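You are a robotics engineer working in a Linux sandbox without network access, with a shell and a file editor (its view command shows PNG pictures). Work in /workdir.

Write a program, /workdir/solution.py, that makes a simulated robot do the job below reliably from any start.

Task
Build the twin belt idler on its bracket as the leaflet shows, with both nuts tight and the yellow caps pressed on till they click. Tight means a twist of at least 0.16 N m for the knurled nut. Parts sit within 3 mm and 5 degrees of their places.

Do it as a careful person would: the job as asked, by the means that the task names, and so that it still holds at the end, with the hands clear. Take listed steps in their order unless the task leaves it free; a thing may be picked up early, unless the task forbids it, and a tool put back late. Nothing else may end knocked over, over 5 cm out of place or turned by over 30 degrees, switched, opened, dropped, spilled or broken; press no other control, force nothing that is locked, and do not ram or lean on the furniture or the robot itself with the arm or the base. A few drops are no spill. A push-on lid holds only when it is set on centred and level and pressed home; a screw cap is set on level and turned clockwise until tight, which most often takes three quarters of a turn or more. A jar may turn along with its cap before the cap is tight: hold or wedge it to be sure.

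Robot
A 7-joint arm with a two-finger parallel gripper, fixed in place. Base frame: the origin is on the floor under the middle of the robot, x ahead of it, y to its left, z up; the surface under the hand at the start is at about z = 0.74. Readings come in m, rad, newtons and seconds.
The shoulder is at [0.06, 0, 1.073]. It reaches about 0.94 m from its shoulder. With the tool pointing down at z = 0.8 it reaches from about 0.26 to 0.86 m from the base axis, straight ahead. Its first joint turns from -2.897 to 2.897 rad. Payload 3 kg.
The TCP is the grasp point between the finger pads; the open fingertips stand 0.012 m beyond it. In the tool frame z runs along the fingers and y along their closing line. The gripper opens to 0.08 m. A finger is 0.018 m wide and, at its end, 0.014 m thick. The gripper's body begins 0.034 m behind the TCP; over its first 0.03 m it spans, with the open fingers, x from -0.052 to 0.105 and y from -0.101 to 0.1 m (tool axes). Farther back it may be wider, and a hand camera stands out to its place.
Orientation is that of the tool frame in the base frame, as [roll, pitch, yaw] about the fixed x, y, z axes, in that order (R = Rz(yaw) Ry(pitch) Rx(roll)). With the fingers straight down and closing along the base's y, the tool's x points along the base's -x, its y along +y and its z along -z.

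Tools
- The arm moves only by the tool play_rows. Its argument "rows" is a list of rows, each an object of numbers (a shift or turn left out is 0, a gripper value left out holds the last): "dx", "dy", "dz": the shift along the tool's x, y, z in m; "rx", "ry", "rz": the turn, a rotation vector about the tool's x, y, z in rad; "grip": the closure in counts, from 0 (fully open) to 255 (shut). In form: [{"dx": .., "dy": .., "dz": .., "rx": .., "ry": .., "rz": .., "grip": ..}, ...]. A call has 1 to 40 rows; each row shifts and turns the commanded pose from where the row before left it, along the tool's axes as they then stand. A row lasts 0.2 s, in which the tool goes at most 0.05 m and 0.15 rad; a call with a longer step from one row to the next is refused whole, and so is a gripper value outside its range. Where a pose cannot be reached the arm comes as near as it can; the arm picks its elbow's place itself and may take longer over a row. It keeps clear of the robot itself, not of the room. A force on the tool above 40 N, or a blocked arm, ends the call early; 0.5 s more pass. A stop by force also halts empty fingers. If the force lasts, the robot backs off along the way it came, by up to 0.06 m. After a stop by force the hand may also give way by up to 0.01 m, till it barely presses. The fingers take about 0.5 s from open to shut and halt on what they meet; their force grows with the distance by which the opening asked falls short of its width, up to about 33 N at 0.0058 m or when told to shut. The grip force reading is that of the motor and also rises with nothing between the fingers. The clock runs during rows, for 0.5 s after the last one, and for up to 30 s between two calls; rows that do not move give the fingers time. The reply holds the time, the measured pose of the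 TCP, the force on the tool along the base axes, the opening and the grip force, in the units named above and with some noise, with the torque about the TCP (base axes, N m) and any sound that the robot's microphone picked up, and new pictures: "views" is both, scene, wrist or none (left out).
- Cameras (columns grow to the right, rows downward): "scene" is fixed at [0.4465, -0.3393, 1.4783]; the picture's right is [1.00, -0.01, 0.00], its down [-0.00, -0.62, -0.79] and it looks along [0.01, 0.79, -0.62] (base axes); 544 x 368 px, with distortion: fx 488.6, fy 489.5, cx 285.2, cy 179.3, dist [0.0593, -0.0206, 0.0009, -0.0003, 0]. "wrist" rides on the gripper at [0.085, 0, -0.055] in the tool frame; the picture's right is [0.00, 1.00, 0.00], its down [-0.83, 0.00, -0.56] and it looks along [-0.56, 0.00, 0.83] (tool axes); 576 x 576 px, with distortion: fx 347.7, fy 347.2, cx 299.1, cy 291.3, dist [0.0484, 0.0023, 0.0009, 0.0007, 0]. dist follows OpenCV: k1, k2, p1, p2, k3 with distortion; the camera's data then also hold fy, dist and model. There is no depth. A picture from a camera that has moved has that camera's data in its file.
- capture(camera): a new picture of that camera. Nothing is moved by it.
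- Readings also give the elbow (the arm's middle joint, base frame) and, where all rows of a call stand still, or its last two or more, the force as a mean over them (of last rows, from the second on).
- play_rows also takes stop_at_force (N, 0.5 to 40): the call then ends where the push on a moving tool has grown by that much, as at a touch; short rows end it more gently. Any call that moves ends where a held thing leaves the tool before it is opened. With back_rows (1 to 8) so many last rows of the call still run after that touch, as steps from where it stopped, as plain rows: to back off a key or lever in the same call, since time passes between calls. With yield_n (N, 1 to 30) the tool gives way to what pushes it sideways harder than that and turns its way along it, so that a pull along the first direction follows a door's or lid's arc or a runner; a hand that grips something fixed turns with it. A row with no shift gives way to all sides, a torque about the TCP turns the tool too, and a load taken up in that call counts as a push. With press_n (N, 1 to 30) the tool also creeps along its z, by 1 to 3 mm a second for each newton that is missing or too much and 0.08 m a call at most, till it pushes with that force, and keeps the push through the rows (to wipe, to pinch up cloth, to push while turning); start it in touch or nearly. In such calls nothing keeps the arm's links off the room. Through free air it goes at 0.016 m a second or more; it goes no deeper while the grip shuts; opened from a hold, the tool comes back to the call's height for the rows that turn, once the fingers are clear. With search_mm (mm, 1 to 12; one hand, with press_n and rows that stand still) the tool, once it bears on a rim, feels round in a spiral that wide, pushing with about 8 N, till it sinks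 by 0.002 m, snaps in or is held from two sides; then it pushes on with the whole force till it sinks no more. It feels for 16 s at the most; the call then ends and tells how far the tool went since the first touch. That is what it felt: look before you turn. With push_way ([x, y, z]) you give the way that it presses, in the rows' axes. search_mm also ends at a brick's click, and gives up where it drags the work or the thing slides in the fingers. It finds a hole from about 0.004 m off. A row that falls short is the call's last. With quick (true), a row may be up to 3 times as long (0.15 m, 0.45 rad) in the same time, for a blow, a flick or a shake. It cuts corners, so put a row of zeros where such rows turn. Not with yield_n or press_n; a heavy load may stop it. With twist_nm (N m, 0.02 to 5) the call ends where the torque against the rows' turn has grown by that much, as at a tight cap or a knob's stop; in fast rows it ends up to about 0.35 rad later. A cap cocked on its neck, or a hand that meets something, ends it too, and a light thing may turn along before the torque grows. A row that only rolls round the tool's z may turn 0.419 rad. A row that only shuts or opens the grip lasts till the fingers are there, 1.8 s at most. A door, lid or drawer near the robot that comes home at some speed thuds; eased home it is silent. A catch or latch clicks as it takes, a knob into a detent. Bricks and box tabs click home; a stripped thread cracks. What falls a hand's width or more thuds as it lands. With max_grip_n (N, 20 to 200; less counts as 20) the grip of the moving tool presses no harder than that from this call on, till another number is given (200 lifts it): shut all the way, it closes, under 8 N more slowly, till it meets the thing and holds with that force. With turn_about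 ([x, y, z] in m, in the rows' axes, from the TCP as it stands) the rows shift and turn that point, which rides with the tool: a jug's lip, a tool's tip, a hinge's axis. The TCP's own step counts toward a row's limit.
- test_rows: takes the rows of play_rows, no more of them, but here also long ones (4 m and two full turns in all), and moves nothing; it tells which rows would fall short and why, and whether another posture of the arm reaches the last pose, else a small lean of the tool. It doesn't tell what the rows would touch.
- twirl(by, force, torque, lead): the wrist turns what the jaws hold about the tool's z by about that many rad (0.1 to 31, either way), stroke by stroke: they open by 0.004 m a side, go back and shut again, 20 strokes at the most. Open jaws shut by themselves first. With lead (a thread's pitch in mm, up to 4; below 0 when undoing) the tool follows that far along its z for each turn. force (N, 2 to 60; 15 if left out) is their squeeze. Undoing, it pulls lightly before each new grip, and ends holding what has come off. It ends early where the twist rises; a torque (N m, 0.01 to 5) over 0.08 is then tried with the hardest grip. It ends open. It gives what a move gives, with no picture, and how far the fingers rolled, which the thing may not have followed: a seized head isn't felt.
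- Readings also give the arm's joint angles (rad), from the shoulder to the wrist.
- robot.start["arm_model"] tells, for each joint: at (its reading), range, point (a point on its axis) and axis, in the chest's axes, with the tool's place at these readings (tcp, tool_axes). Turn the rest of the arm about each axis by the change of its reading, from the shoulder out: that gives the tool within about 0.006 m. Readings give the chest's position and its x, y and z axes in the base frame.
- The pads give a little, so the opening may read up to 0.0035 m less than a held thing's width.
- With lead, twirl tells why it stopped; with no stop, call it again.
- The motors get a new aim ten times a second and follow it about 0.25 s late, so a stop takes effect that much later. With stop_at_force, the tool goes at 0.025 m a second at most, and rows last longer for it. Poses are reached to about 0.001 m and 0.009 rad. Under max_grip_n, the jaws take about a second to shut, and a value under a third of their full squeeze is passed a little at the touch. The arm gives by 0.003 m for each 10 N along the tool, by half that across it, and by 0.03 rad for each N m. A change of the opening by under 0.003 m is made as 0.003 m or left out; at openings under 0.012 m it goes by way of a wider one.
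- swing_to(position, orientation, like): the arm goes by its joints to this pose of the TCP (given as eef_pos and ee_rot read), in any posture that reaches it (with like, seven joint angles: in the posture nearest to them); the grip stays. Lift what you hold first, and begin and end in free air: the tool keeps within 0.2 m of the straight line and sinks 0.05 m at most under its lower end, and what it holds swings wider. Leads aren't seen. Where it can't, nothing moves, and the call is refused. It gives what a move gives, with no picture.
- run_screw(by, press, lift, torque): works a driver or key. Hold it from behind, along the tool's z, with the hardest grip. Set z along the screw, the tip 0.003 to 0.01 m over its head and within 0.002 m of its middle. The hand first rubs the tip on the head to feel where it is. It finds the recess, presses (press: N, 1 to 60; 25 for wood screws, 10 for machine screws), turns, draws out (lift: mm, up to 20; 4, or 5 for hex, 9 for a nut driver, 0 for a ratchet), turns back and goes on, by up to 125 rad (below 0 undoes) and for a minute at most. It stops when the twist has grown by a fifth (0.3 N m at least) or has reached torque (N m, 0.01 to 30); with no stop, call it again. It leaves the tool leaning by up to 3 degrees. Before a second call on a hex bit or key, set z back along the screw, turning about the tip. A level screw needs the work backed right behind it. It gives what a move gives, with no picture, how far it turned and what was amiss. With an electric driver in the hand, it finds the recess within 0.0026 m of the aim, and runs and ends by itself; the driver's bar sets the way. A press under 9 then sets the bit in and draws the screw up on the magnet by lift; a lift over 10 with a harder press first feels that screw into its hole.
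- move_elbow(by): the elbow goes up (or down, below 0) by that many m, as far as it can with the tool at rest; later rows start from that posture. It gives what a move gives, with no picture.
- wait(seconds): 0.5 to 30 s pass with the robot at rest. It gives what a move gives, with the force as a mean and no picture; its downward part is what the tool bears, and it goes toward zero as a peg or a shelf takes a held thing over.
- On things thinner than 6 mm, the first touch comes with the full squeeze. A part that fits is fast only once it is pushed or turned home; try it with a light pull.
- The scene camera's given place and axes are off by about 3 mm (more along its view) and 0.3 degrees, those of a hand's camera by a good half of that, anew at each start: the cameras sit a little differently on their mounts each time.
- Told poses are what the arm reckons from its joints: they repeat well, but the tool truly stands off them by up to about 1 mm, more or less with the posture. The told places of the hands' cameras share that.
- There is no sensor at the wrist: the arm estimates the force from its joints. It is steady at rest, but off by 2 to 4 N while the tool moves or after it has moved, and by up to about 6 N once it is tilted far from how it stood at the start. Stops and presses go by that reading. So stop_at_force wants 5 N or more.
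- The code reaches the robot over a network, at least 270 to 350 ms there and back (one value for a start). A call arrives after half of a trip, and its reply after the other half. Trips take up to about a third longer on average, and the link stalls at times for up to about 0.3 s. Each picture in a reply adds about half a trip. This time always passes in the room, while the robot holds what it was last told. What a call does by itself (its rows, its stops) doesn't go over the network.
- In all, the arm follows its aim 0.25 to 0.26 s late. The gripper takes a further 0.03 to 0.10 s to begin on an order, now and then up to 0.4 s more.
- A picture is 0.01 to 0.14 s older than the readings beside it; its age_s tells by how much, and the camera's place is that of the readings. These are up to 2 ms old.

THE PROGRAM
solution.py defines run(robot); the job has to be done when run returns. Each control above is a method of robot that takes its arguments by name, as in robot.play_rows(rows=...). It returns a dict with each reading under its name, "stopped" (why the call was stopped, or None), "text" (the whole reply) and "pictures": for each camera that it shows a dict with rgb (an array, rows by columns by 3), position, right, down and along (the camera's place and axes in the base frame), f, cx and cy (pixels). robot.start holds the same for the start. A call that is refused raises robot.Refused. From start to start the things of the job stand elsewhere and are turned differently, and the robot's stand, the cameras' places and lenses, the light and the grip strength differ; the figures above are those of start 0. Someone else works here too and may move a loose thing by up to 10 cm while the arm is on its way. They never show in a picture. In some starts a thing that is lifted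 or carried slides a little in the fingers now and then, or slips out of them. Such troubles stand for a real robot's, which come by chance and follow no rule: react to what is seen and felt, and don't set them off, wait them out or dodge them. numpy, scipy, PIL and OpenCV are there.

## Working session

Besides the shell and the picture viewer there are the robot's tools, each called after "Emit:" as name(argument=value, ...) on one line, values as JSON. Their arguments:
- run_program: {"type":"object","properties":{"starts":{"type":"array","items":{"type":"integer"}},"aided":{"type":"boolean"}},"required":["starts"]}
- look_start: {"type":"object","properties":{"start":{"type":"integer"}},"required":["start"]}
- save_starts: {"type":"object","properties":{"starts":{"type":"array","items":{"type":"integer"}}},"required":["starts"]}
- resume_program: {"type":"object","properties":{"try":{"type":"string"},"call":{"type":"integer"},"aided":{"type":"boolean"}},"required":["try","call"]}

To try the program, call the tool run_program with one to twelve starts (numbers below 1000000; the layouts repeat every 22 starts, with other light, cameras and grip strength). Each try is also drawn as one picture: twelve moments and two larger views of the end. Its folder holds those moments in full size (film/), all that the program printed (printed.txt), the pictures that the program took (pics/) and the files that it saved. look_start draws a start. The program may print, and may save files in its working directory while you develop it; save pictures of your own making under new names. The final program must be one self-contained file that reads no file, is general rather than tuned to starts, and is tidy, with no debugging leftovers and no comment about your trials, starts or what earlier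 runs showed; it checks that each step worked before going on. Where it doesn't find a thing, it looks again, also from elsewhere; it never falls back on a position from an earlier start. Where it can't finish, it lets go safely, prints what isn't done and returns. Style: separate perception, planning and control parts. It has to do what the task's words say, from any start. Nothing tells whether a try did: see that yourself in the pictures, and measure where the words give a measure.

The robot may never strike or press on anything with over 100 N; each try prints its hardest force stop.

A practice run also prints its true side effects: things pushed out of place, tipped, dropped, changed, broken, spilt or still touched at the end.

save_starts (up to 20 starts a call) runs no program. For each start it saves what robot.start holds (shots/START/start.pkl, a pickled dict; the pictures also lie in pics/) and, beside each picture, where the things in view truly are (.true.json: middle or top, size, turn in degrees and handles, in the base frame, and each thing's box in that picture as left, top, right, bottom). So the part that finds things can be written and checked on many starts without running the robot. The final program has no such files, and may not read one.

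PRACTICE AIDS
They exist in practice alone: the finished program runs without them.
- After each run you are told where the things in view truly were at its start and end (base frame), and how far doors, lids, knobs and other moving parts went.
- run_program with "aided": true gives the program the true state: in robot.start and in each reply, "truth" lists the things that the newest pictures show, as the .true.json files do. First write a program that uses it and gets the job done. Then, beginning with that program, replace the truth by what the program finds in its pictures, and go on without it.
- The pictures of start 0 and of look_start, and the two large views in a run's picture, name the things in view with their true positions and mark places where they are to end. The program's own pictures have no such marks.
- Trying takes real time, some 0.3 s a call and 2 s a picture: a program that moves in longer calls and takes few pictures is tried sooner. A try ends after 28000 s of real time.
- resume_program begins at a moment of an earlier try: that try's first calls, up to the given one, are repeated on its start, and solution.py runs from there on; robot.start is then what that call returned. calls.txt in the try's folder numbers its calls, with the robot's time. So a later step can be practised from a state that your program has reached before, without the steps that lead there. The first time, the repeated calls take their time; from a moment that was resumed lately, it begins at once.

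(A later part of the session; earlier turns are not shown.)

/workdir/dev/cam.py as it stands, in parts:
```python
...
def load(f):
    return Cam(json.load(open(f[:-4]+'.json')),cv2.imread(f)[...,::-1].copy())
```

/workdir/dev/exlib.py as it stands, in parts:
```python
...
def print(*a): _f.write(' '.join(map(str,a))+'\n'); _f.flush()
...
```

View /workdir/pics/t.png

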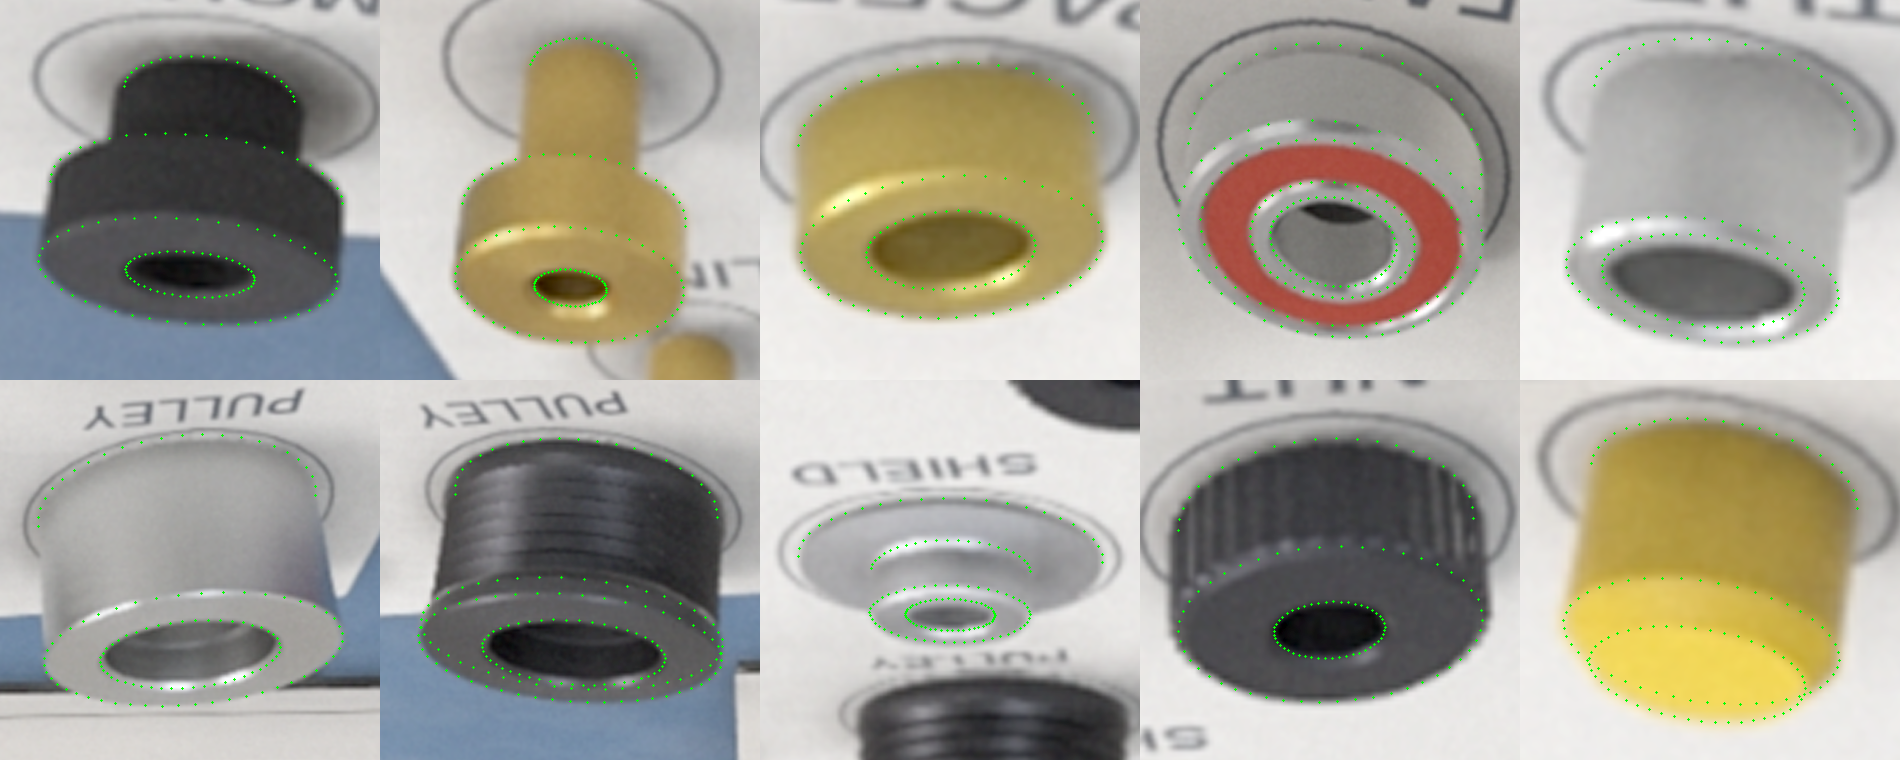

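```bash
mkdir -p /workdir/src; cd /workdir/src; cat > 00_model.py <<'E'
"""Build the twin belt idler on its bracket, in the order of the leaflet.

The file has five parts: the model (what the things and the hand measure),
perception, planning, control, and the job that ties them together.
Lengths are in metres and angles in radians.
"""
from dataclasses import dataclass, field, replace

import cv2
import numpy as np
from scipy.optimize import least_squares
from scipy.spatial.transform import Rotation

# =============================================================================
# Model
# =============================================================================

MM = 0.001
UP = np.array([0.0, 0.0, 1.0])
ROUGH_TABLE_Z = 0.74
CARD_HEIGHT = 8 * MM

# The bracket's frame: origin in the middle of the plate's top, x away from the
# label, y to the left of someone who reads it.
PLATE_HEIGHT = 22 * MM
PLATE_HALF = np.array([32, 114.1]) * MM
FIXTURE_HALF = np.array([52, 134]) * MM
HOLE_Y, HOLE_RADIUS = 94 * MM, 10.2 * MM
STUD_Y, STUD_RADIUS, STUD_TOP = 42 * MM, 6 * MM, 76 * MM
LEFT, RIGHT = 1, -1


def unit(v):
    return v / np.linalg.norm(v, axis=-1, keepdims=True)


def turn(vector):
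    """The rotation matrix of a rotation vector."""
    return Rotation.from_rotvec(vector).as_matrix()


def wrap(angle):
    return (angle + np.pi) % (2 * np.pi) - np.pi


def level(angle):
    """The level unit vector that has this bearing."""
    return np.array([np.cos(angle), np.sin(angle), 0.0])


@dataclass(frozen=True)
class Bracket:
    origin: np.ndarray
    yaw: float

    def point(self, x, y, z=0.0):
        return self.origin + turn(self.yaw * UP) @ [x, y, z]

    @property
    def table_z(self):
        return self.origin[2] - PLATE_HEIGHT


SHOULDER = np.array([0.06, 0.0, 1.073])
CAMERA_IN_TOOL = np.array([85, 0, -55.5]) * MM


@dataclass(frozen=True)
class Pose:
    """A pose of the hand with its closing line level.

    heading is the bearing of the camera's side of the hand, counted on past a
    full turn as the wrist winds up; a positive lean lifts that side.
    """
    tcp: np.ndarray
    heading: float
    lean: float = 0.0

    @property
    def axes(self):
        return turn(self.heading * UP) @ turn([0, -self.lean, 0]) @ np.diag([1.0, -1.0, -1.0])

    def shifted(self, by):
        return replace(self, tcp=self.tcp + by)

    def at_height(self, z):
        return replace(self, tcp=np.r_[self.tcp[:2], z])


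E
cat > 10_view.py <<'E'
# =============================================================================
# Perception
# =============================================================================

class View:
    """A picture and its camera. mount corrects the camera's told place and axes."""

    def __init__(self, picture, mount=np.zeros(6)):
        self.rgb = picture["rgb"].astype(np.float32)
        self.matrix = np.array([[picture["f"], 0, picture["cx"]],
                                [0, picture.get("fy", picture["f"]), picture["cy"]], [0, 0, 1.0]])
        self.distortion = np.array(picture.get("dist", np.zeros(5)), float)
        left, _, right = np.linalg.svd(np.column_stack([picture[k] for k in ("right", "down", "along")]))
        self.told_eye, self.told_axes = np.array(picture["position"], float), left @ right
        self.remount(mount)

    def remount(self, mount):
        self.eye = self.told_eye + self.told_axes @ mount[:3]
        self.axes = self.told_axes @ turn(mount[3:])
        return self

    def project(self, points):
        local = (points - self.eye) @ self.axes
        depth = np.maximum(local[..., 2], 0.01)
        x, y = local[..., 0] / depth, local[..., 1] / depth
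        k1, k2, p1, p2, k3 = self.distortion
        r2 = np.minimum(x * x + y * y, 2.0)
        gain = 1 + r2 * (k1 + r2 * (k2 + r2 * k3))
        bent = np.stack([x * gain + 2 * p1 * x * y + p2 * (r2 + 2 * x * x),
                         y * gain + 2 * p2 * x * y + p1 * (r2 + 2 * y * y)], -1)
        return bent * self.matrix.diagonal()[:2] + self.matrix[:2, 2]

    def on_plane(self, pixels, z):
        """Where the rays of these pixels meet the level plane at height z."""
        flat = cv2.undistortPoints(np.array(pixels, float).reshape(-1, 1, 2), self.matrix, self.distortion)
        rays = np.c_[flat[:, 0], np.ones(len(flat))] @ self.axes.T
        return self.eye + rays * ((z - self.eye[2]) / np.minimum(rays[:, 2], -0.05))[:, None]

    def contains(self, pixels, margin=3):
        size = np.array(self.rgb.shape[1::-1])
        return ((pixels > margin) & (pixels < size - 1 - margin)).all(-1)

    def trace(self, points, tangents):
        """The pixels of points on curves, and the curves' unit normals in the picture."""
        pixels = self.project(points)
        along = unit(self.project(points + 0.1 * MM * tangents) - pixels + 1e-9)
        return pixels, along[..., ::-1] * [1, -1]

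    def nearest_edges(self, points, tangents, reach):
        """Search across the curves for edges: their pixels, their normals, and which were found."""
        pixels, normals = self.trace(points, tangents)
        offsets = np.arange(-reach - 1, reach + 1.01, 0.25)
        across = pixels[:, None] + offsets[:, None] * normals[:, None]
        along = (normals[:, ::-1] * [1, -1])[:, None]
        profile = np.mean([sample(self.rgb, across + s * along, cv2.INTER_CUBIC) for s in (-1.5, -0.5, 0.5, 1.5)], 0)
        slope = np.linalg.norm(profile[:, 8:] - profile[:, :-8], axis=2)
        before, here, after, offsets = slope[:, :-2], slope[:, 1:-1], slope[:, 2:], offsets[5:-5]
        merit = ((here >= before) & (here >= after) & (here > 8)) * np.sqrt(here) * np.exp(-(offsets / reach) ** 2)
        best = np.arange(len(pixels)), merit.argmax(1)
        bend = before[best] - 2 * here[best] + after[best] - 1e-6
        shift = offsets[best[1]] + 0.125 * np.clip((before[best] - after[best]) / bend, -1, 1)
        return pixels + shift[:, None] * normals, normals, (merit[best] > 0) & self.contains(pixels, reach + 2)

    def misfit(self, points, edges):
        """How many pixels these points lie off the edges that were found for them."""
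        pixels, normals, found = edges
        return ((self.project(points) - pixels) * normals).sum(1)[found]


def sample(image, pixels, interpolation=cv2.INTER_LINEAR):
    """The picture's values at an array of pixels of any shape."""
    flat = pixels.reshape(-1, 2).astype(np.float32)
    grid = np.resize(flat, (len(flat) // 1024 + 1, 1024, 2))
    values = cv2.remap(image, grid, None, interpolation).reshape(grid.size // 2, -1)
    return values[:len(flat)].reshape(pixels.shape[:-1] + image.shape[2:])


def is_red(rgb):
    red, green, blue = np.moveaxis(rgb, -1, 0)
    return (red > 1.35 * green + 6) & (red > 1.25 * blue + 6) & (green - blue < 0.4 * (red - blue))


def is_yellow(rgb):
    red, green, blue = np.moveaxis(rgb, -1, 0)
    return (green > 1.25 * blue + 8) & (red > 0.9 * green) & (green - blue > 0.45 * (red - blue))


def circle(radius, z, count, centre=(0.0, 0.0)):
    """Points and tangents of a level circle."""
    angle = (np.arange(count) + 0.5) * 2 * np.pi / count
    cos, sin = np.cos(angle), np.sin(angle)
    return np.c_[centre[0] + radius * cos, centre[1] + radius * sin, np.full(count, z)], np.c_[-sin, cos, 0 * cos]


def line(start, end, count):
    """Points and tangents of a straight line."""
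    start, end = np.array(start, float), np.array(end, float)
    return start + np.outer((np.arange(count) + 0.5) / count, end - start), np.tile(unit(end - start), (count, 1))


def joined(curves):
    return tuple(np.vstack(column) for column in zip(*curves))


# ----- the bracket -----------------------------------------------------------

def spot_brackets(view):
    """Red patches that may be the fixture, as (rough bracket, whether it is seen whole); likeliest first."""
    smooth = cv2.GaussianBlur(view.rgb, (0, 0), 0.8)
    red = is_red(smooth)
    count, labels = cv2.connectedComponents(cv2.dilate(red.astype(np.uint8), np.ones((5, 5))))
    yellow = np.argwhere(is_yellow(smooth))[:, ::-1]
    plate_z = ROUGH_TABLE_Z + PLATE_HEIGHT
    yellow = view.on_plane(yellow, plate_z) if len(yellow) else np.zeros((0, 3))
    spots = []
    for label in range(1, count):
        pixels = np.argwhere(red & (labels == label))[:, ::-1]
        if len(pixels) < 60:
            continue
        centre, size, angle = cv2.minAreaRect(view.on_plane(pixels, ROUGH_TABLE_Z + 6 * MM)[:, :2].astype(np.float32))
        origin, yaw = np.r_[centre, plate_z], np.radians(angle) + (np.pi / 2 if size[0] > size[1] else 0)
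        local = (yellow - origin) @ turn(yaw * UP)
        tag = local[(abs(local[:, 0]) < 45 * MM) & (abs(local[:, 1]) < 35 * MM), 0]
        if len(tag) > 8 and np.median(tag) > 0:
            yaw += np.pi
        error = abs(np.sort(size) - 2 * FIXTURE_HALF).max() + (0.05 if len(tag) <= 8 else 0)
        if 0.08 < max(size) < 0.4 and 0.3 < np.linalg.norm(centre) < 1.0:
            spots.append((error, Bracket(origin, yaw)))
    return [(bracket, error < 20 * MM) for error, bracket in sorted(spots, key=lambda spot: spot[0])]


def _plate_curves():
    x, y = PLATE_HALF
    return joined([line([x, -y, 0], [x, y, 0], 40), line([-x, -y, 0], [-x, y, 0], 40),
                   line([-x, y, 0], [x, y, 0], 20), line([-x, -y, 0], [x, -y, 0], 20),
                   line([-17.8 * MM, -29 * MM, 0], [-17.8 * MM, 29 * MM, 0], 12),
                   line([-31 * MM, 30.1 * MM, 0], [-19 * MM, 30.1 * MM, 0], 5),
                   line([-31 * MM, -30.1 * MM, 0], [-19 * MM, -30.1 * MM, 0], 5),
                   circle(HOLE_RADIUS, 0, 24, (0, HOLE_Y)), circle(HOLE_RADIUS, 0, 24, (0, -HOLE_Y))])


PLATE_CURVES = _plate_curves()


def plate_outline(bracket):
    """The edges of the plate's top, its label and its holes."""
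    axes = turn(bracket.yaw * UP)
    return bracket.origin + PLATE_CURVES[0] @ axes.T, PLATE_CURVES[1] @ axes.T


def softened(misfit, scale):
    """Residuals whose squares add up to a Cauchy loss, so that stray edges count little."""
    return np.sign(misfit) * scale * np.sqrt(np.log1p((misfit / scale) ** 2))


def fit_bracket(view, guess, spread, reaches):
    """Fit the plate to one picture. Gives the bracket and the share of its visible edges that match."""
    spread = np.array([spread, spread, spread, 8 * spread])
    step, bracket = np.zeros(4), guess

    def moved(step):
        return Bracket(guess.origin + step[:3] * spread[:3], guess.yaw + step[3] * spread[3])

    for reach in reaches:
        points, tangents = plate_outline(bracket)
        seen = view.sees(points)
        if seen.sum() < 20:
            return guess, 0.0
        edges = view.nearest_edges(points[seen], tangents[seen], reach)
        step = least_squares(lambda s: np.r_[softened(view.misfit(plate_outline(moved(s))[0][seen], edges),
                                                      reach / 5), 0.7 * s], step).x
        bracket = moved(step)
    return bracket, (abs(view.misfit(plate_outline(bracket)[0][seen], edges)) < 0.7).sum() / seen.sum()


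def calibrate(sightings):
    """The hand camera's mount that makes all (view, bracket) sightings agree, and that bracket."""
    measured = []
    for view, bracket in sightings:
        points, tangents = plate_outline(bracket)
        seen = view.sees(points)
        measured.append((view, seen, view.nearest_edges(points[seen], tangents[seen], 2.5)))

    def residuals(x, scale):
        points = plate_outline(Bracket(x[6:9], x[9]))[0]
        misfits = [view.remount(x[:6]).misfit(points[seen], edges) for view, seen, edges in measured]
        return np.r_[softened(np.concatenate(misfits), scale), x[:3] / MM, x[3:6] / 0.002]

    x = np.r_[np.zeros(6), sightings[0][1].origin, sightings[0][1].yaw]
    for scale in (5.0, 0.5):
        x = least_squares(residuals, x, x_scale=MM, args=(scale,)).x
    return x[:6], Bracket(x[6:9], x[9]), np.median(abs(residuals(x, 5.0)))


E
cd ..; cat > dev/t_spot.py <<'E'
import pickle,json
exec(open('/workdir/src/00_model.py').read()+open('/workdir/src/10_view.py').read())
np.set_printoptions(precision=3,suppress=True,linewidth=200)
for i in range(22):
    d=pickle.load(open(f'/workdir/shots/{i}/start.pkl','rb')); v=View(d['pictures']['scene'])
    s=spot_brackets(v); b=s[0][0]
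    az=np.arctan2(b.origin[1],b.origin[0]-.06)
    T=np.array([t['centre'] for t in json.load(open(f'/workdir/shots/{i}/pics/000_scene.true.json'))['things']]); l=(T-b.origin)@turn(b.yaw*UP)
    # leaflet foot
    out=[]
    for y in (-0.1,0.0,0.08):
        xs=np.arange(0.07,0.3,0.002); c=sample(v.rgb,v.project(np.array([b.point(x,y,-0.022) for x in xs]))); blue=c[:,2]>1.2*c[:,0]
        k=np.nonzero(blue[:75])[0]; out.append(xs[k[-1]] if len(k) else 0)
    print(i,[w for _,w in s],b.origin[:2],'r %.3f az %.2f yaw-az %.2f'%(np.hypot(b.origin[0]-.06,b.origin[1]),az,wrap(b.yaw-az)),l[:,:2].min(0),l[:,:2].max(0),abs(l[:,1]).min().round(3),np.array(out))
E
python3 dev/t_spot.py | sed 's/np.True_/T/g;s/np.False_/F/g'
```

```text
0 [T] [0.492 0.562] r 0.708 az 0.92 yaw-az -0.14 [-0.189 -0.449] [0.054 0.441] 0.247 [0.148 0.154 0.158]
1 [T] [0.482 0.55 ] r 0.693 az 0.92 yaw-az -0.14 [-0.131 -0.376] [0.036 0.416] 0.204 [0.1   0.092 0.218]
2 [T] [0.488 0.553] r 0.699 az 0.91 yaw-az -0.13 [-0.17  -0.424] [0.074 0.408] 0.209 [0.15  0.148 0.146]
3 [T] [0.492 0.558] r 0.706 az 0.91 yaw-az -0.13 [-0.145 -0.426] [0.099 0.392] 0.206 [0.17  0.172 0.174]
4 [T] [0.487 0.548] r 0.695 az 0.91 yaw-az -0.13 [-0.136 -0.413] [0.055 0.407] 0.179 [0.218 0.152 0.152]
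5 [T] [0.731 0.048] r 0.673 az 0.07 yaw-az -0.05 [-0.136 -0.395] [0.067 0.454] 0.21 [0.118 0.132 0.144]
6 [T] [0.477 0.563] r 0.701 az 0.93 yaw-az -0.21 [-0.19  -0.397] [0.096 0.384] 0.185 [0.186 0.176 0.168]
7 [T] [0.489 0.555] r 0.702 az 0.91 yaw-az -0.13 [-0.14  -0.421] [0.039 0.428] 0.234 [0.118 0.102 0.09 ]
8 [T] [0.742 0.053] r 0.684 az 0.08 yaw-az -0.08 [-0.144 -0.394] [0.1   0.423] 0.219 [0.178 0.174 0.17 ]
9 [T] [0.737 0.056] r 0.680 az 0.08 yaw-az -0.08 [-0.128 -0.453] [0.038 0.404] 0.218 [0.166 0.162 0.16 ]
10 [T] [0.474 0.559] r 0.696 az 0.93 yaw-az -0.15 [-0.186 -0.445] [0.086 0.392] 0.201 [0.17  0.164 0.16 ]
11 [T] [0.492 0.552] r 0.701 az 0.91 yaw-az -0.12 [-0.215 -0.384] [0.014 0.418] 0.213 [0.124 0.114 0.108]
12 [T] [0.487 0.563] r 0.707 az 0.92 yaw-az -0.13 [-0.17  -0.402] [0.028 0.377] 0.178 [0.128 0.144 0.156]
13 [T] [0.486 0.552] r 0.697 az 0.91 yaw-az -0.13 [-0.116 -0.391] [0.055 0.389] 0.203 [0.166 0.162 0.16 ]
14 [T] [0.486 0.553] r 0.698 az 0.92 yaw-az -0.13 [-0.174 -0.413] [0.022 0.379] 0.183 [0.122 0.116 0.112]
15 [F] [0.486 0.559] r 0.703 az 0.92 yaw-az -0.14 [-0.156 -0.431] [0.062 0.389] 0.194 [0.112 0.112 0.112]
16 [T] [0.479 0.563] r 0.702 az 0.93 yaw-az -0.14 [-0.149 -0.417] [0.044 0.391] 0.193 [0.138 0.152 0.164]
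17 [T] [0.49  0.559] r 0.705 az 0.91 yaw-az -0.12 [-0.159 -0.396] [0.068 0.403] 0.204 [0.142 0.144 0.146]
18 [T] [0.477 0.562] r 0.700 az 0.93 yaw-az -0.14 [-0.175 -0.448] [0.025 0.434] 0.239 [0.174 0.168 0.164]
19 [T] [0.481 0.565] r 0.705 az 0.93 yaw-az -0.15 [-0.198 -0.387] [0.027 0.38 ] 0.18 [0.116 0.2   0.12 ]
20 [T] [0.476 0.559] r 0.696 az 0.93 yaw-az -0.14 [-0.159 -0.451] [0.045 0.369] 0.171 [0.12  0.138 0.154]
21 [T] [0.485 0.567] r 0.709 az 0.93 yaw-az -0.14 [-0.21  -0.437] [0.1 0.4] 0.214 [0.07  0.086 0.096]
```

```bash
cd /workdir && ls -la . src dev runs && cat src/00_model.py && cat src/10_view.py
```

```text
.:
total 40
drwxr-xr-x  8 agent agent 4096 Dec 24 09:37 .
drwxr-xr-x 22 root  root  4096 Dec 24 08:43 ..
drwxr-xr-x  2 agent agent 4096 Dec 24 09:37 dev
drwxr-xr-x  2 agent agent 4096 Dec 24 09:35 pics
drwxr-xr-x 11 agent agent 4096 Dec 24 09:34 runs
drwxr-xr-x 24 agent agent 4096 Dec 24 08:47 shots
-rw-r--r--  1 agent agent 5209 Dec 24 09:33 solution.py
drwxr-xr-x  2 agent agent 4096 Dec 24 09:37 src
drwxr-xr-x  3 agent agent 4096 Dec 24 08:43 start0

dev:
total 48
drwxr-xr-x 2 agent agent 4096 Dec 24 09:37 .
drwxr-xr-x 8 agent agent 4096 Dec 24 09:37 ..
-rw-r--r-- 1 agent agent 2288 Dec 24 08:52 ba.py
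-rw-r--r-- 1 agent agent 2318 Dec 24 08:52 ba1.py
-rw-r--r-- 1 agent agent  809 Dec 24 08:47 cam.py
-rw-r--r-- 1 agent agent 3176 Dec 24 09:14 exlib.py
-rw-r--r-- 1 agent agent 1077 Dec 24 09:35 hand.py
-rw-r--r-- 1 agent agent  561 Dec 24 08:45 mont.py
-rw-r--r-- 1 agent agent 1871 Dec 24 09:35 prof.py
-rw-r--r-- 1 agent agent  822 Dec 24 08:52 show.py
-rw-r--r-- 1 agent agent  973 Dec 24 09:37 t_spot.py
-rw-r--r-- 1 agent agent  256 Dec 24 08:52 x8.npy

runs:
total 44
drwxr-xr-x 11 agent agent 4096 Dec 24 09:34 .
drwxr-xr-x  8 agent agent 4096 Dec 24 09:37 ..
drwxr-xr-x  3 agent agent 4096 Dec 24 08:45 002_start1
drwxr-xr-x  4 agent agent 4096 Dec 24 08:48 004_start8
drwxr-xr-x  4 agent agent 4096 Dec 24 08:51 005_start8
drwxr-xr-x  4 agent agent 4096 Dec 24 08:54 006_start8
drwxr-xr-x  4 agent agent 4096 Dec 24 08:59 007_start8
drwxr-xr-x  4 agent agent 4096 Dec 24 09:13 008_start8
drwxr-xr-x  4 agent agent 4096 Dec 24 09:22 009_start8
drwxr-xr-x  4 agent agent 4096 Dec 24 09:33 010_start8
drwxr-xr-x  4 agent agent 4096 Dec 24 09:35 011_start8

src:
total 24
drwxr-xr-x 2 agent agent 4096 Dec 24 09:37 .
drwxr-xr-x 8 agent agent 4096 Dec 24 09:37 ..
-rw-r--r-- 1 agent agent 2387 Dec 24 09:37 00_model.py
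-rw-r--r-- 1 agent agent 9489 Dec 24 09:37 10_view.py
"""Build the twin belt idler on its bracket, in the order of the leaflet.

The file has five parts: the model (what the things and the hand measure),
perception, planning, control, and the job that ties them together.
Lengths are in metres and angles in radians.
"""
from dataclasses import dataclass, field, replace

import cv2
import numpy as np
from scipy.optimize import least_squares
from scipy.spatial.transform import Rotation

# =============================================================================
# Model
# =============================================================================

MM = 0.001
UP = np.array([0.0, 0.0, 1.0])
ROUGH_TABLE_Z = 0.74
CARD_HEIGHT = 8 * MM

# The bracket's frame: origin in the middle of the plate's top, x away from the
# label, y to the left of someone who reads it.
PLATE_HEIGHT = 22 * MM
PLATE_HALF = np.array([32, 114.1]) * MM
FIXTURE_HALF = np.array([52, 134]) * MM
HOLE_Y, HOLE_RADIUS = 94 * MM, 10.2 * MM
STUD_Y, STUD_RADIUS, STUD_TOP = 42 * MM, 6 * MM, 76 * MM
LEFT, RIGHT = 1, -1


def unit(v):
    return v / np.linalg.norm(v, axis=-1, keepdims=True)


def turn(vector):
    """The rotation matrix of a rotation vector."""
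    return Rotation.from_rotvec(vector).as_matrix()


def wrap(angle):
    return (angle + np.pi) % (2 * np.pi) - np.pi


def level(angle):
    """The level unit vector that has this bearing."""
    return np.array([np.cos(angle), np.sin(angle), 0.0])


@dataclass(frozen=True)
class Bracket:
    origin: np.ndarray
    yaw: float

    def point(self, x, y, z=0.0):
        return self.origin + turn(self.yaw * UP) @ [x, y, z]

    @property
    def table_z(self):
        return self.origin[2] - PLATE_HEIGHT


SHOULDER = np.array([0.06, 0.0, 1.073])
CAMERA_IN_TOOL = np.array([85, 0, -55.5]) * MM


@dataclass(frozen=True)
class Pose:
    """A pose of the hand with its closing line level.

    heading is the bearing of the camera's side of the hand, counted on past a
    full turn as the wrist winds up; a positive lean lifts that side.
    """
    tcp: np.ndarray
    heading: float
    lean: float = 0.0

    @property
    def axes(self):
        return turn(self.heading * UP) @ turn([0, -self.lean, 0]) @ np.diag([1.0, -1.0, -1.0])

    def shifted(self, by):
        return replace(self, tcp=self.tcp + by)

    def at_height(self, z):
        return replace(self, tcp=np.r_[self.tcp[:2], z])


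# =============================================================================
# Perception
# =============================================================================

class View:
    """A picture and its camera. mount corrects the camera's told place and axes."""

    def __init__(self, picture, mount=np.zeros(6)):
        self.rgb = picture["rgb"].astype(np.float32)
        self.matrix = np.array([[picture["f"], 0, picture["cx"]],
                                [0, picture.get("fy", picture["f"]), picture["cy"]], [0, 0, 1.0]])
        self.distortion = np.array(picture.get("dist", np.zeros(5)), float)
        left, _, right = np.linalg.svd(np.column_stack([picture[k] for k in ("right", "down", "along")]))
        self.told_eye, self.told_axes = np.array(picture["position"], float), left @ right
        self.remount(mount)

    def remount(self, mount):
        self.eye = self.told_eye + self.told_axes @ mount[:3]
        self.axes = self.told_axes @ turn(mount[3:])
        return self

    def project(self, points):
        local = (points - self.eye) @ self.axes
        depth = np.maximum(local[..., 2], 0.01)
        x, y = local[..., 0] / depth, local[..., 1] / depth
        k1, k2, p1, p2, k3 = self.distortion
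        r2 = np.minimum(x * x + y * y, 2.0)
        gain = 1 + r2 * (k1 + r2 * (k2 + r2 * k3))
        bent = np.stack([x * gain + 2 * p1 * x * y + p2 * (r2 + 2 * x * x),
                         y * gain + 2 * p2 * x * y + p1 * (r2 + 2 * y * y)], -1)
        return bent * self.matrix.diagonal()[:2] + self.matrix[:2, 2]

    def on_plane(self, pixels, z):
        """Where the rays of these pixels meet the level plane at height z."""
        flat = cv2.undistortPoints(np.array(pixels, float).reshape(-1, 1, 2), self.matrix, self.distortion)
        rays = np.c_[flat[:, 0], np.ones(len(flat))] @ self.axes.T
        return self.eye + rays * ((z - self.eye[2]) / np.minimum(rays[:, 2], -0.05))[:, None]

    def contains(self, pixels, margin=3):
        size = np.array(self.rgb.shape[1::-1])
        return ((pixels > margin) & (pixels < size - 1 - margin)).all(-1)

    def trace(self, points, tangents):
        """The pixels of points on curves, and the curves' unit normals in the picture."""
        pixels = self.project(points)
        along = unit(self.project(points + 0.1 * MM * tangents) - pixels + 1e-9)
        return pixels, along[..., ::-1] * [1, -1]

    def nearest_edges(self, points, tangents, reach):
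        """Search across the curves for edges: their pixels, their normals, and which were found."""
        pixels, normals = self.trace(points, tangents)
        offsets = np.arange(-reach - 1, reach + 1.01, 0.25)
        across = pixels[:, None] + offsets[:, None] * normals[:, None]
        along = (normals[:, ::-1] * [1, -1])[:, None]
        profile = np.mean([sample(self.rgb, across + s * along, cv2.INTER_CUBIC) for s in (-1.5, -0.5, 0.5, 1.5)], 0)
        slope = np.linalg.norm(profile[:, 8:] - profile[:, :-8], axis=2)
        before, here, after, offsets = slope[:, :-2], slope[:, 1:-1], slope[:, 2:], offsets[5:-5]
        merit = ((here >= before) & (here >= after) & (here > 8)) * np.sqrt(here) * np.exp(-(offsets / reach) ** 2)
        best = np.arange(len(pixels)), merit.argmax(1)
        bend = before[best] - 2 * here[best] + after[best] - 1e-6
        shift = offsets[best[1]] + 0.125 * np.clip((before[best] - after[best]) / bend, -1, 1)
        return pixels + shift[:, None] * normals, normals, (merit[best] > 0) & self.contains(pixels, reach + 2)

    def misfit(self, points, edges):
        """How many pixels these points lie off the edges that were found for them."""
        pixels, normals, found = edges
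        return ((self.project(points) - pixels) * normals).sum(1)[found]


def sample(image, pixels, interpolation=cv2.INTER_LINEAR):
    """The picture's values at an array of pixels of any shape."""
    flat = pixels.reshape(-1, 2).astype(np.float32)
    grid = np.resize(flat, (len(flat) // 1024 + 1, 1024, 2))
    values = cv2.remap(image, grid, None, interpolation).reshape(grid.size // 2, -1)
    return values[:len(flat)].reshape(pixels.shape[:-1] + image.shape[2:])


def is_red(rgb):
    red, green, blue = np.moveaxis(rgb, -1, 0)
    return (red > 1.35 * green + 6) & (red > 1.25 * blue + 6) & (green - blue < 0.4 * (red - blue))


def is_yellow(rgb):
    red, green, blue = np.moveaxis(rgb, -1, 0)
    return (green > 1.25 * blue + 8) & (red > 0.9 * green) & (green - blue > 0.45 * (red - blue))


def circle(radius, z, count, centre=(0.0, 0.0)):
    """Points and tangents of a level circle."""
    angle = (np.arange(count) + 0.5) * 2 * np.pi / count
    cos, sin = np.cos(angle), np.sin(angle)
    return np.c_[centre[0] + radius * cos, centre[1] + radius * sin, np.full(count, z)], np.c_[-sin, cos, 0 * cos]


def line(start, end, count):
    """Points and tangents of a straight line."""
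    start, end = np.array(start, float), np.array(end, float)
    return start + np.outer((np.arange(count) + 0.5) / count, end - start), np.tile(unit(end - start), (count, 1))


def joined(curves):
    return tuple(np.vstack(column) for column in zip(*curves))


# ----- the bracket -----------------------------------------------------------

def spot_brackets(view):
    """Red patches that may be the fixture, as (rough bracket, whether it is seen whole); likeliest first."""
    smooth = cv2.GaussianBlur(view.rgb, (0, 0), 0.8)
    red = is_red(smooth)
    count, labels = cv2.connectedComponents(cv2.dilate(red.astype(np.uint8), np.ones((5, 5))))
    yellow = np.argwhere(is_yellow(smooth))[:, ::-1]
    plate_z = ROUGH_TABLE_Z + PLATE_HEIGHT
    yellow = view.on_plane(yellow, plate_z) if len(yellow) else np.zeros((0, 3))
    spots = []
    for label in range(1, count):
        pixels = np.argwhere(red & (labels == label))[:, ::-1]
        if len(pixels) < 60:
            continue
        centre, size, angle = cv2.minAreaRect(view.on_plane(pixels, ROUGH_TABLE_Z + 6 * MM)[:, :2].astype(np.float32))
        origin, yaw = np.r_[centre, plate_z], np.radians(angle) + (np.pi / 2 if size[0] > size[1] else 0)
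        local = (yellow - origin) @ turn(yaw * UP)
        tag = local[(abs(local[:, 0]) < 45 * MM) & (abs(local[:, 1]) < 35 * MM), 0]
        if len(tag) > 8 and np.median(tag) > 0:
            yaw += np.pi
        error = abs(np.sort(size) - 2 * FIXTURE_HALF).max() + (0.05 if len(tag) <= 8 else 0)
        if 0.08 < max(size) < 0.4 and 0.3 < np.linalg.norm(centre) < 1.0:
            spots.append((error, Bracket(origin, yaw)))
    return [(bracket, error < 20 * MM) for error, bracket in sorted(spots, key=lambda spot: spot[0])]


def _plate_curves():
    x, y = PLATE_HALF
    return joined([line([x, -y, 0], [x, y, 0], 40), line([-x, -y, 0], [-x, y, 0], 40),
                   line([-x, y, 0], [x, y, 0], 20), line([-x, -y, 0], [x, -y, 0], 20),
                   line([-17.8 * MM, -29 * MM, 0], [-17.8 * MM, 29 * MM, 0], 12),
                   line([-31 * MM, 30.1 * MM, 0], [-19 * MM, 30.1 * MM, 0], 5),
                   line([-31 * MM, -30.1 * MM, 0], [-19 * MM, -30.1 * MM, 0], 5),
                   circle(HOLE_RADIUS, 0, 24, (0, HOLE_Y)), circle(HOLE_RADIUS, 0, 24, (0, -HOLE_Y))])


PLATE_CURVES = _plate_curves()


def plate_outline(bracket):
    """The edges of the plate's top, its label and its holes."""
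    axes = turn(bracket.yaw * UP)
    return bracket.origin + PLATE_CURVES[0] @ axes.T, PLATE_CURVES[1] @ axes.T


def softened(misfit, scale):
    """Residuals whose squares add up to a Cauchy loss, so that stray edges count little."""
    return np.sign(misfit) * scale * np.sqrt(np.log1p((misfit / scale) ** 2))


def fit_bracket(view, guess, spread, reaches):
    """Fit the plate to one picture. Gives the bracket and the share of its visible edges that match."""
    spread = np.array([spread, spread, spread, 8 * spread])
    step, bracket = np.zeros(4), guess

    def moved(step):
        return Bracket(guess.origin + step[:3] * spread[:3], guess.yaw + step[3] * spread[3])

    for reach in reaches:
        points, tangents = plate_outline(bracket)
        seen = view.sees(points)
        if seen.sum() < 20:
            return guess, 0.0
        edges = view.nearest_edges(points[seen], tangents[seen], reach)
        step = least_squares(lambda s: np.r_[softened(view.misfit(plate_outline(moved(s))[0][seen], edges),
                                                      reach / 5), 0.7 * s], step).x
        bracket = moved(step)
    return bracket, (abs(view.misfit(plate_outline(bracket)[0][seen], edges)) < 0.7).sum() / seen.sum()


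def calibrate(sightings):
    """The hand camera's mount that makes all (view, bracket) sightings agree, and that bracket."""
    measured = []
    for view, bracket in sightings:
        points, tangents = plate_outline(bracket)
        seen = view.sees(points)
        measured.append((view, seen, view.nearest_edges(points[seen], tangents[seen], 2.5)))

    def residuals(x, scale):
        points = plate_outline(Bracket(x[6:9], x[9]))[0]
        misfits = [view.remount(x[:6]).misfit(points[seen], edges) for view, seen, edges in measured]
        return np.r_[softened(np.concatenate(misfits), scale), x[:3] / MM, x[3:6] / 0.002]

    x = np.r_[np.zeros(6), sightings[0][1].origin, sightings[0][1].yaw]
    for scale in (5.0, 0.5):
        x = least_squares(residuals, x, x_scale=MM, args=(scale,)).x
    return x[:6], Bracket(x[6:9], x[9]), np.median(abs(residuals(x, 5.0)))
```

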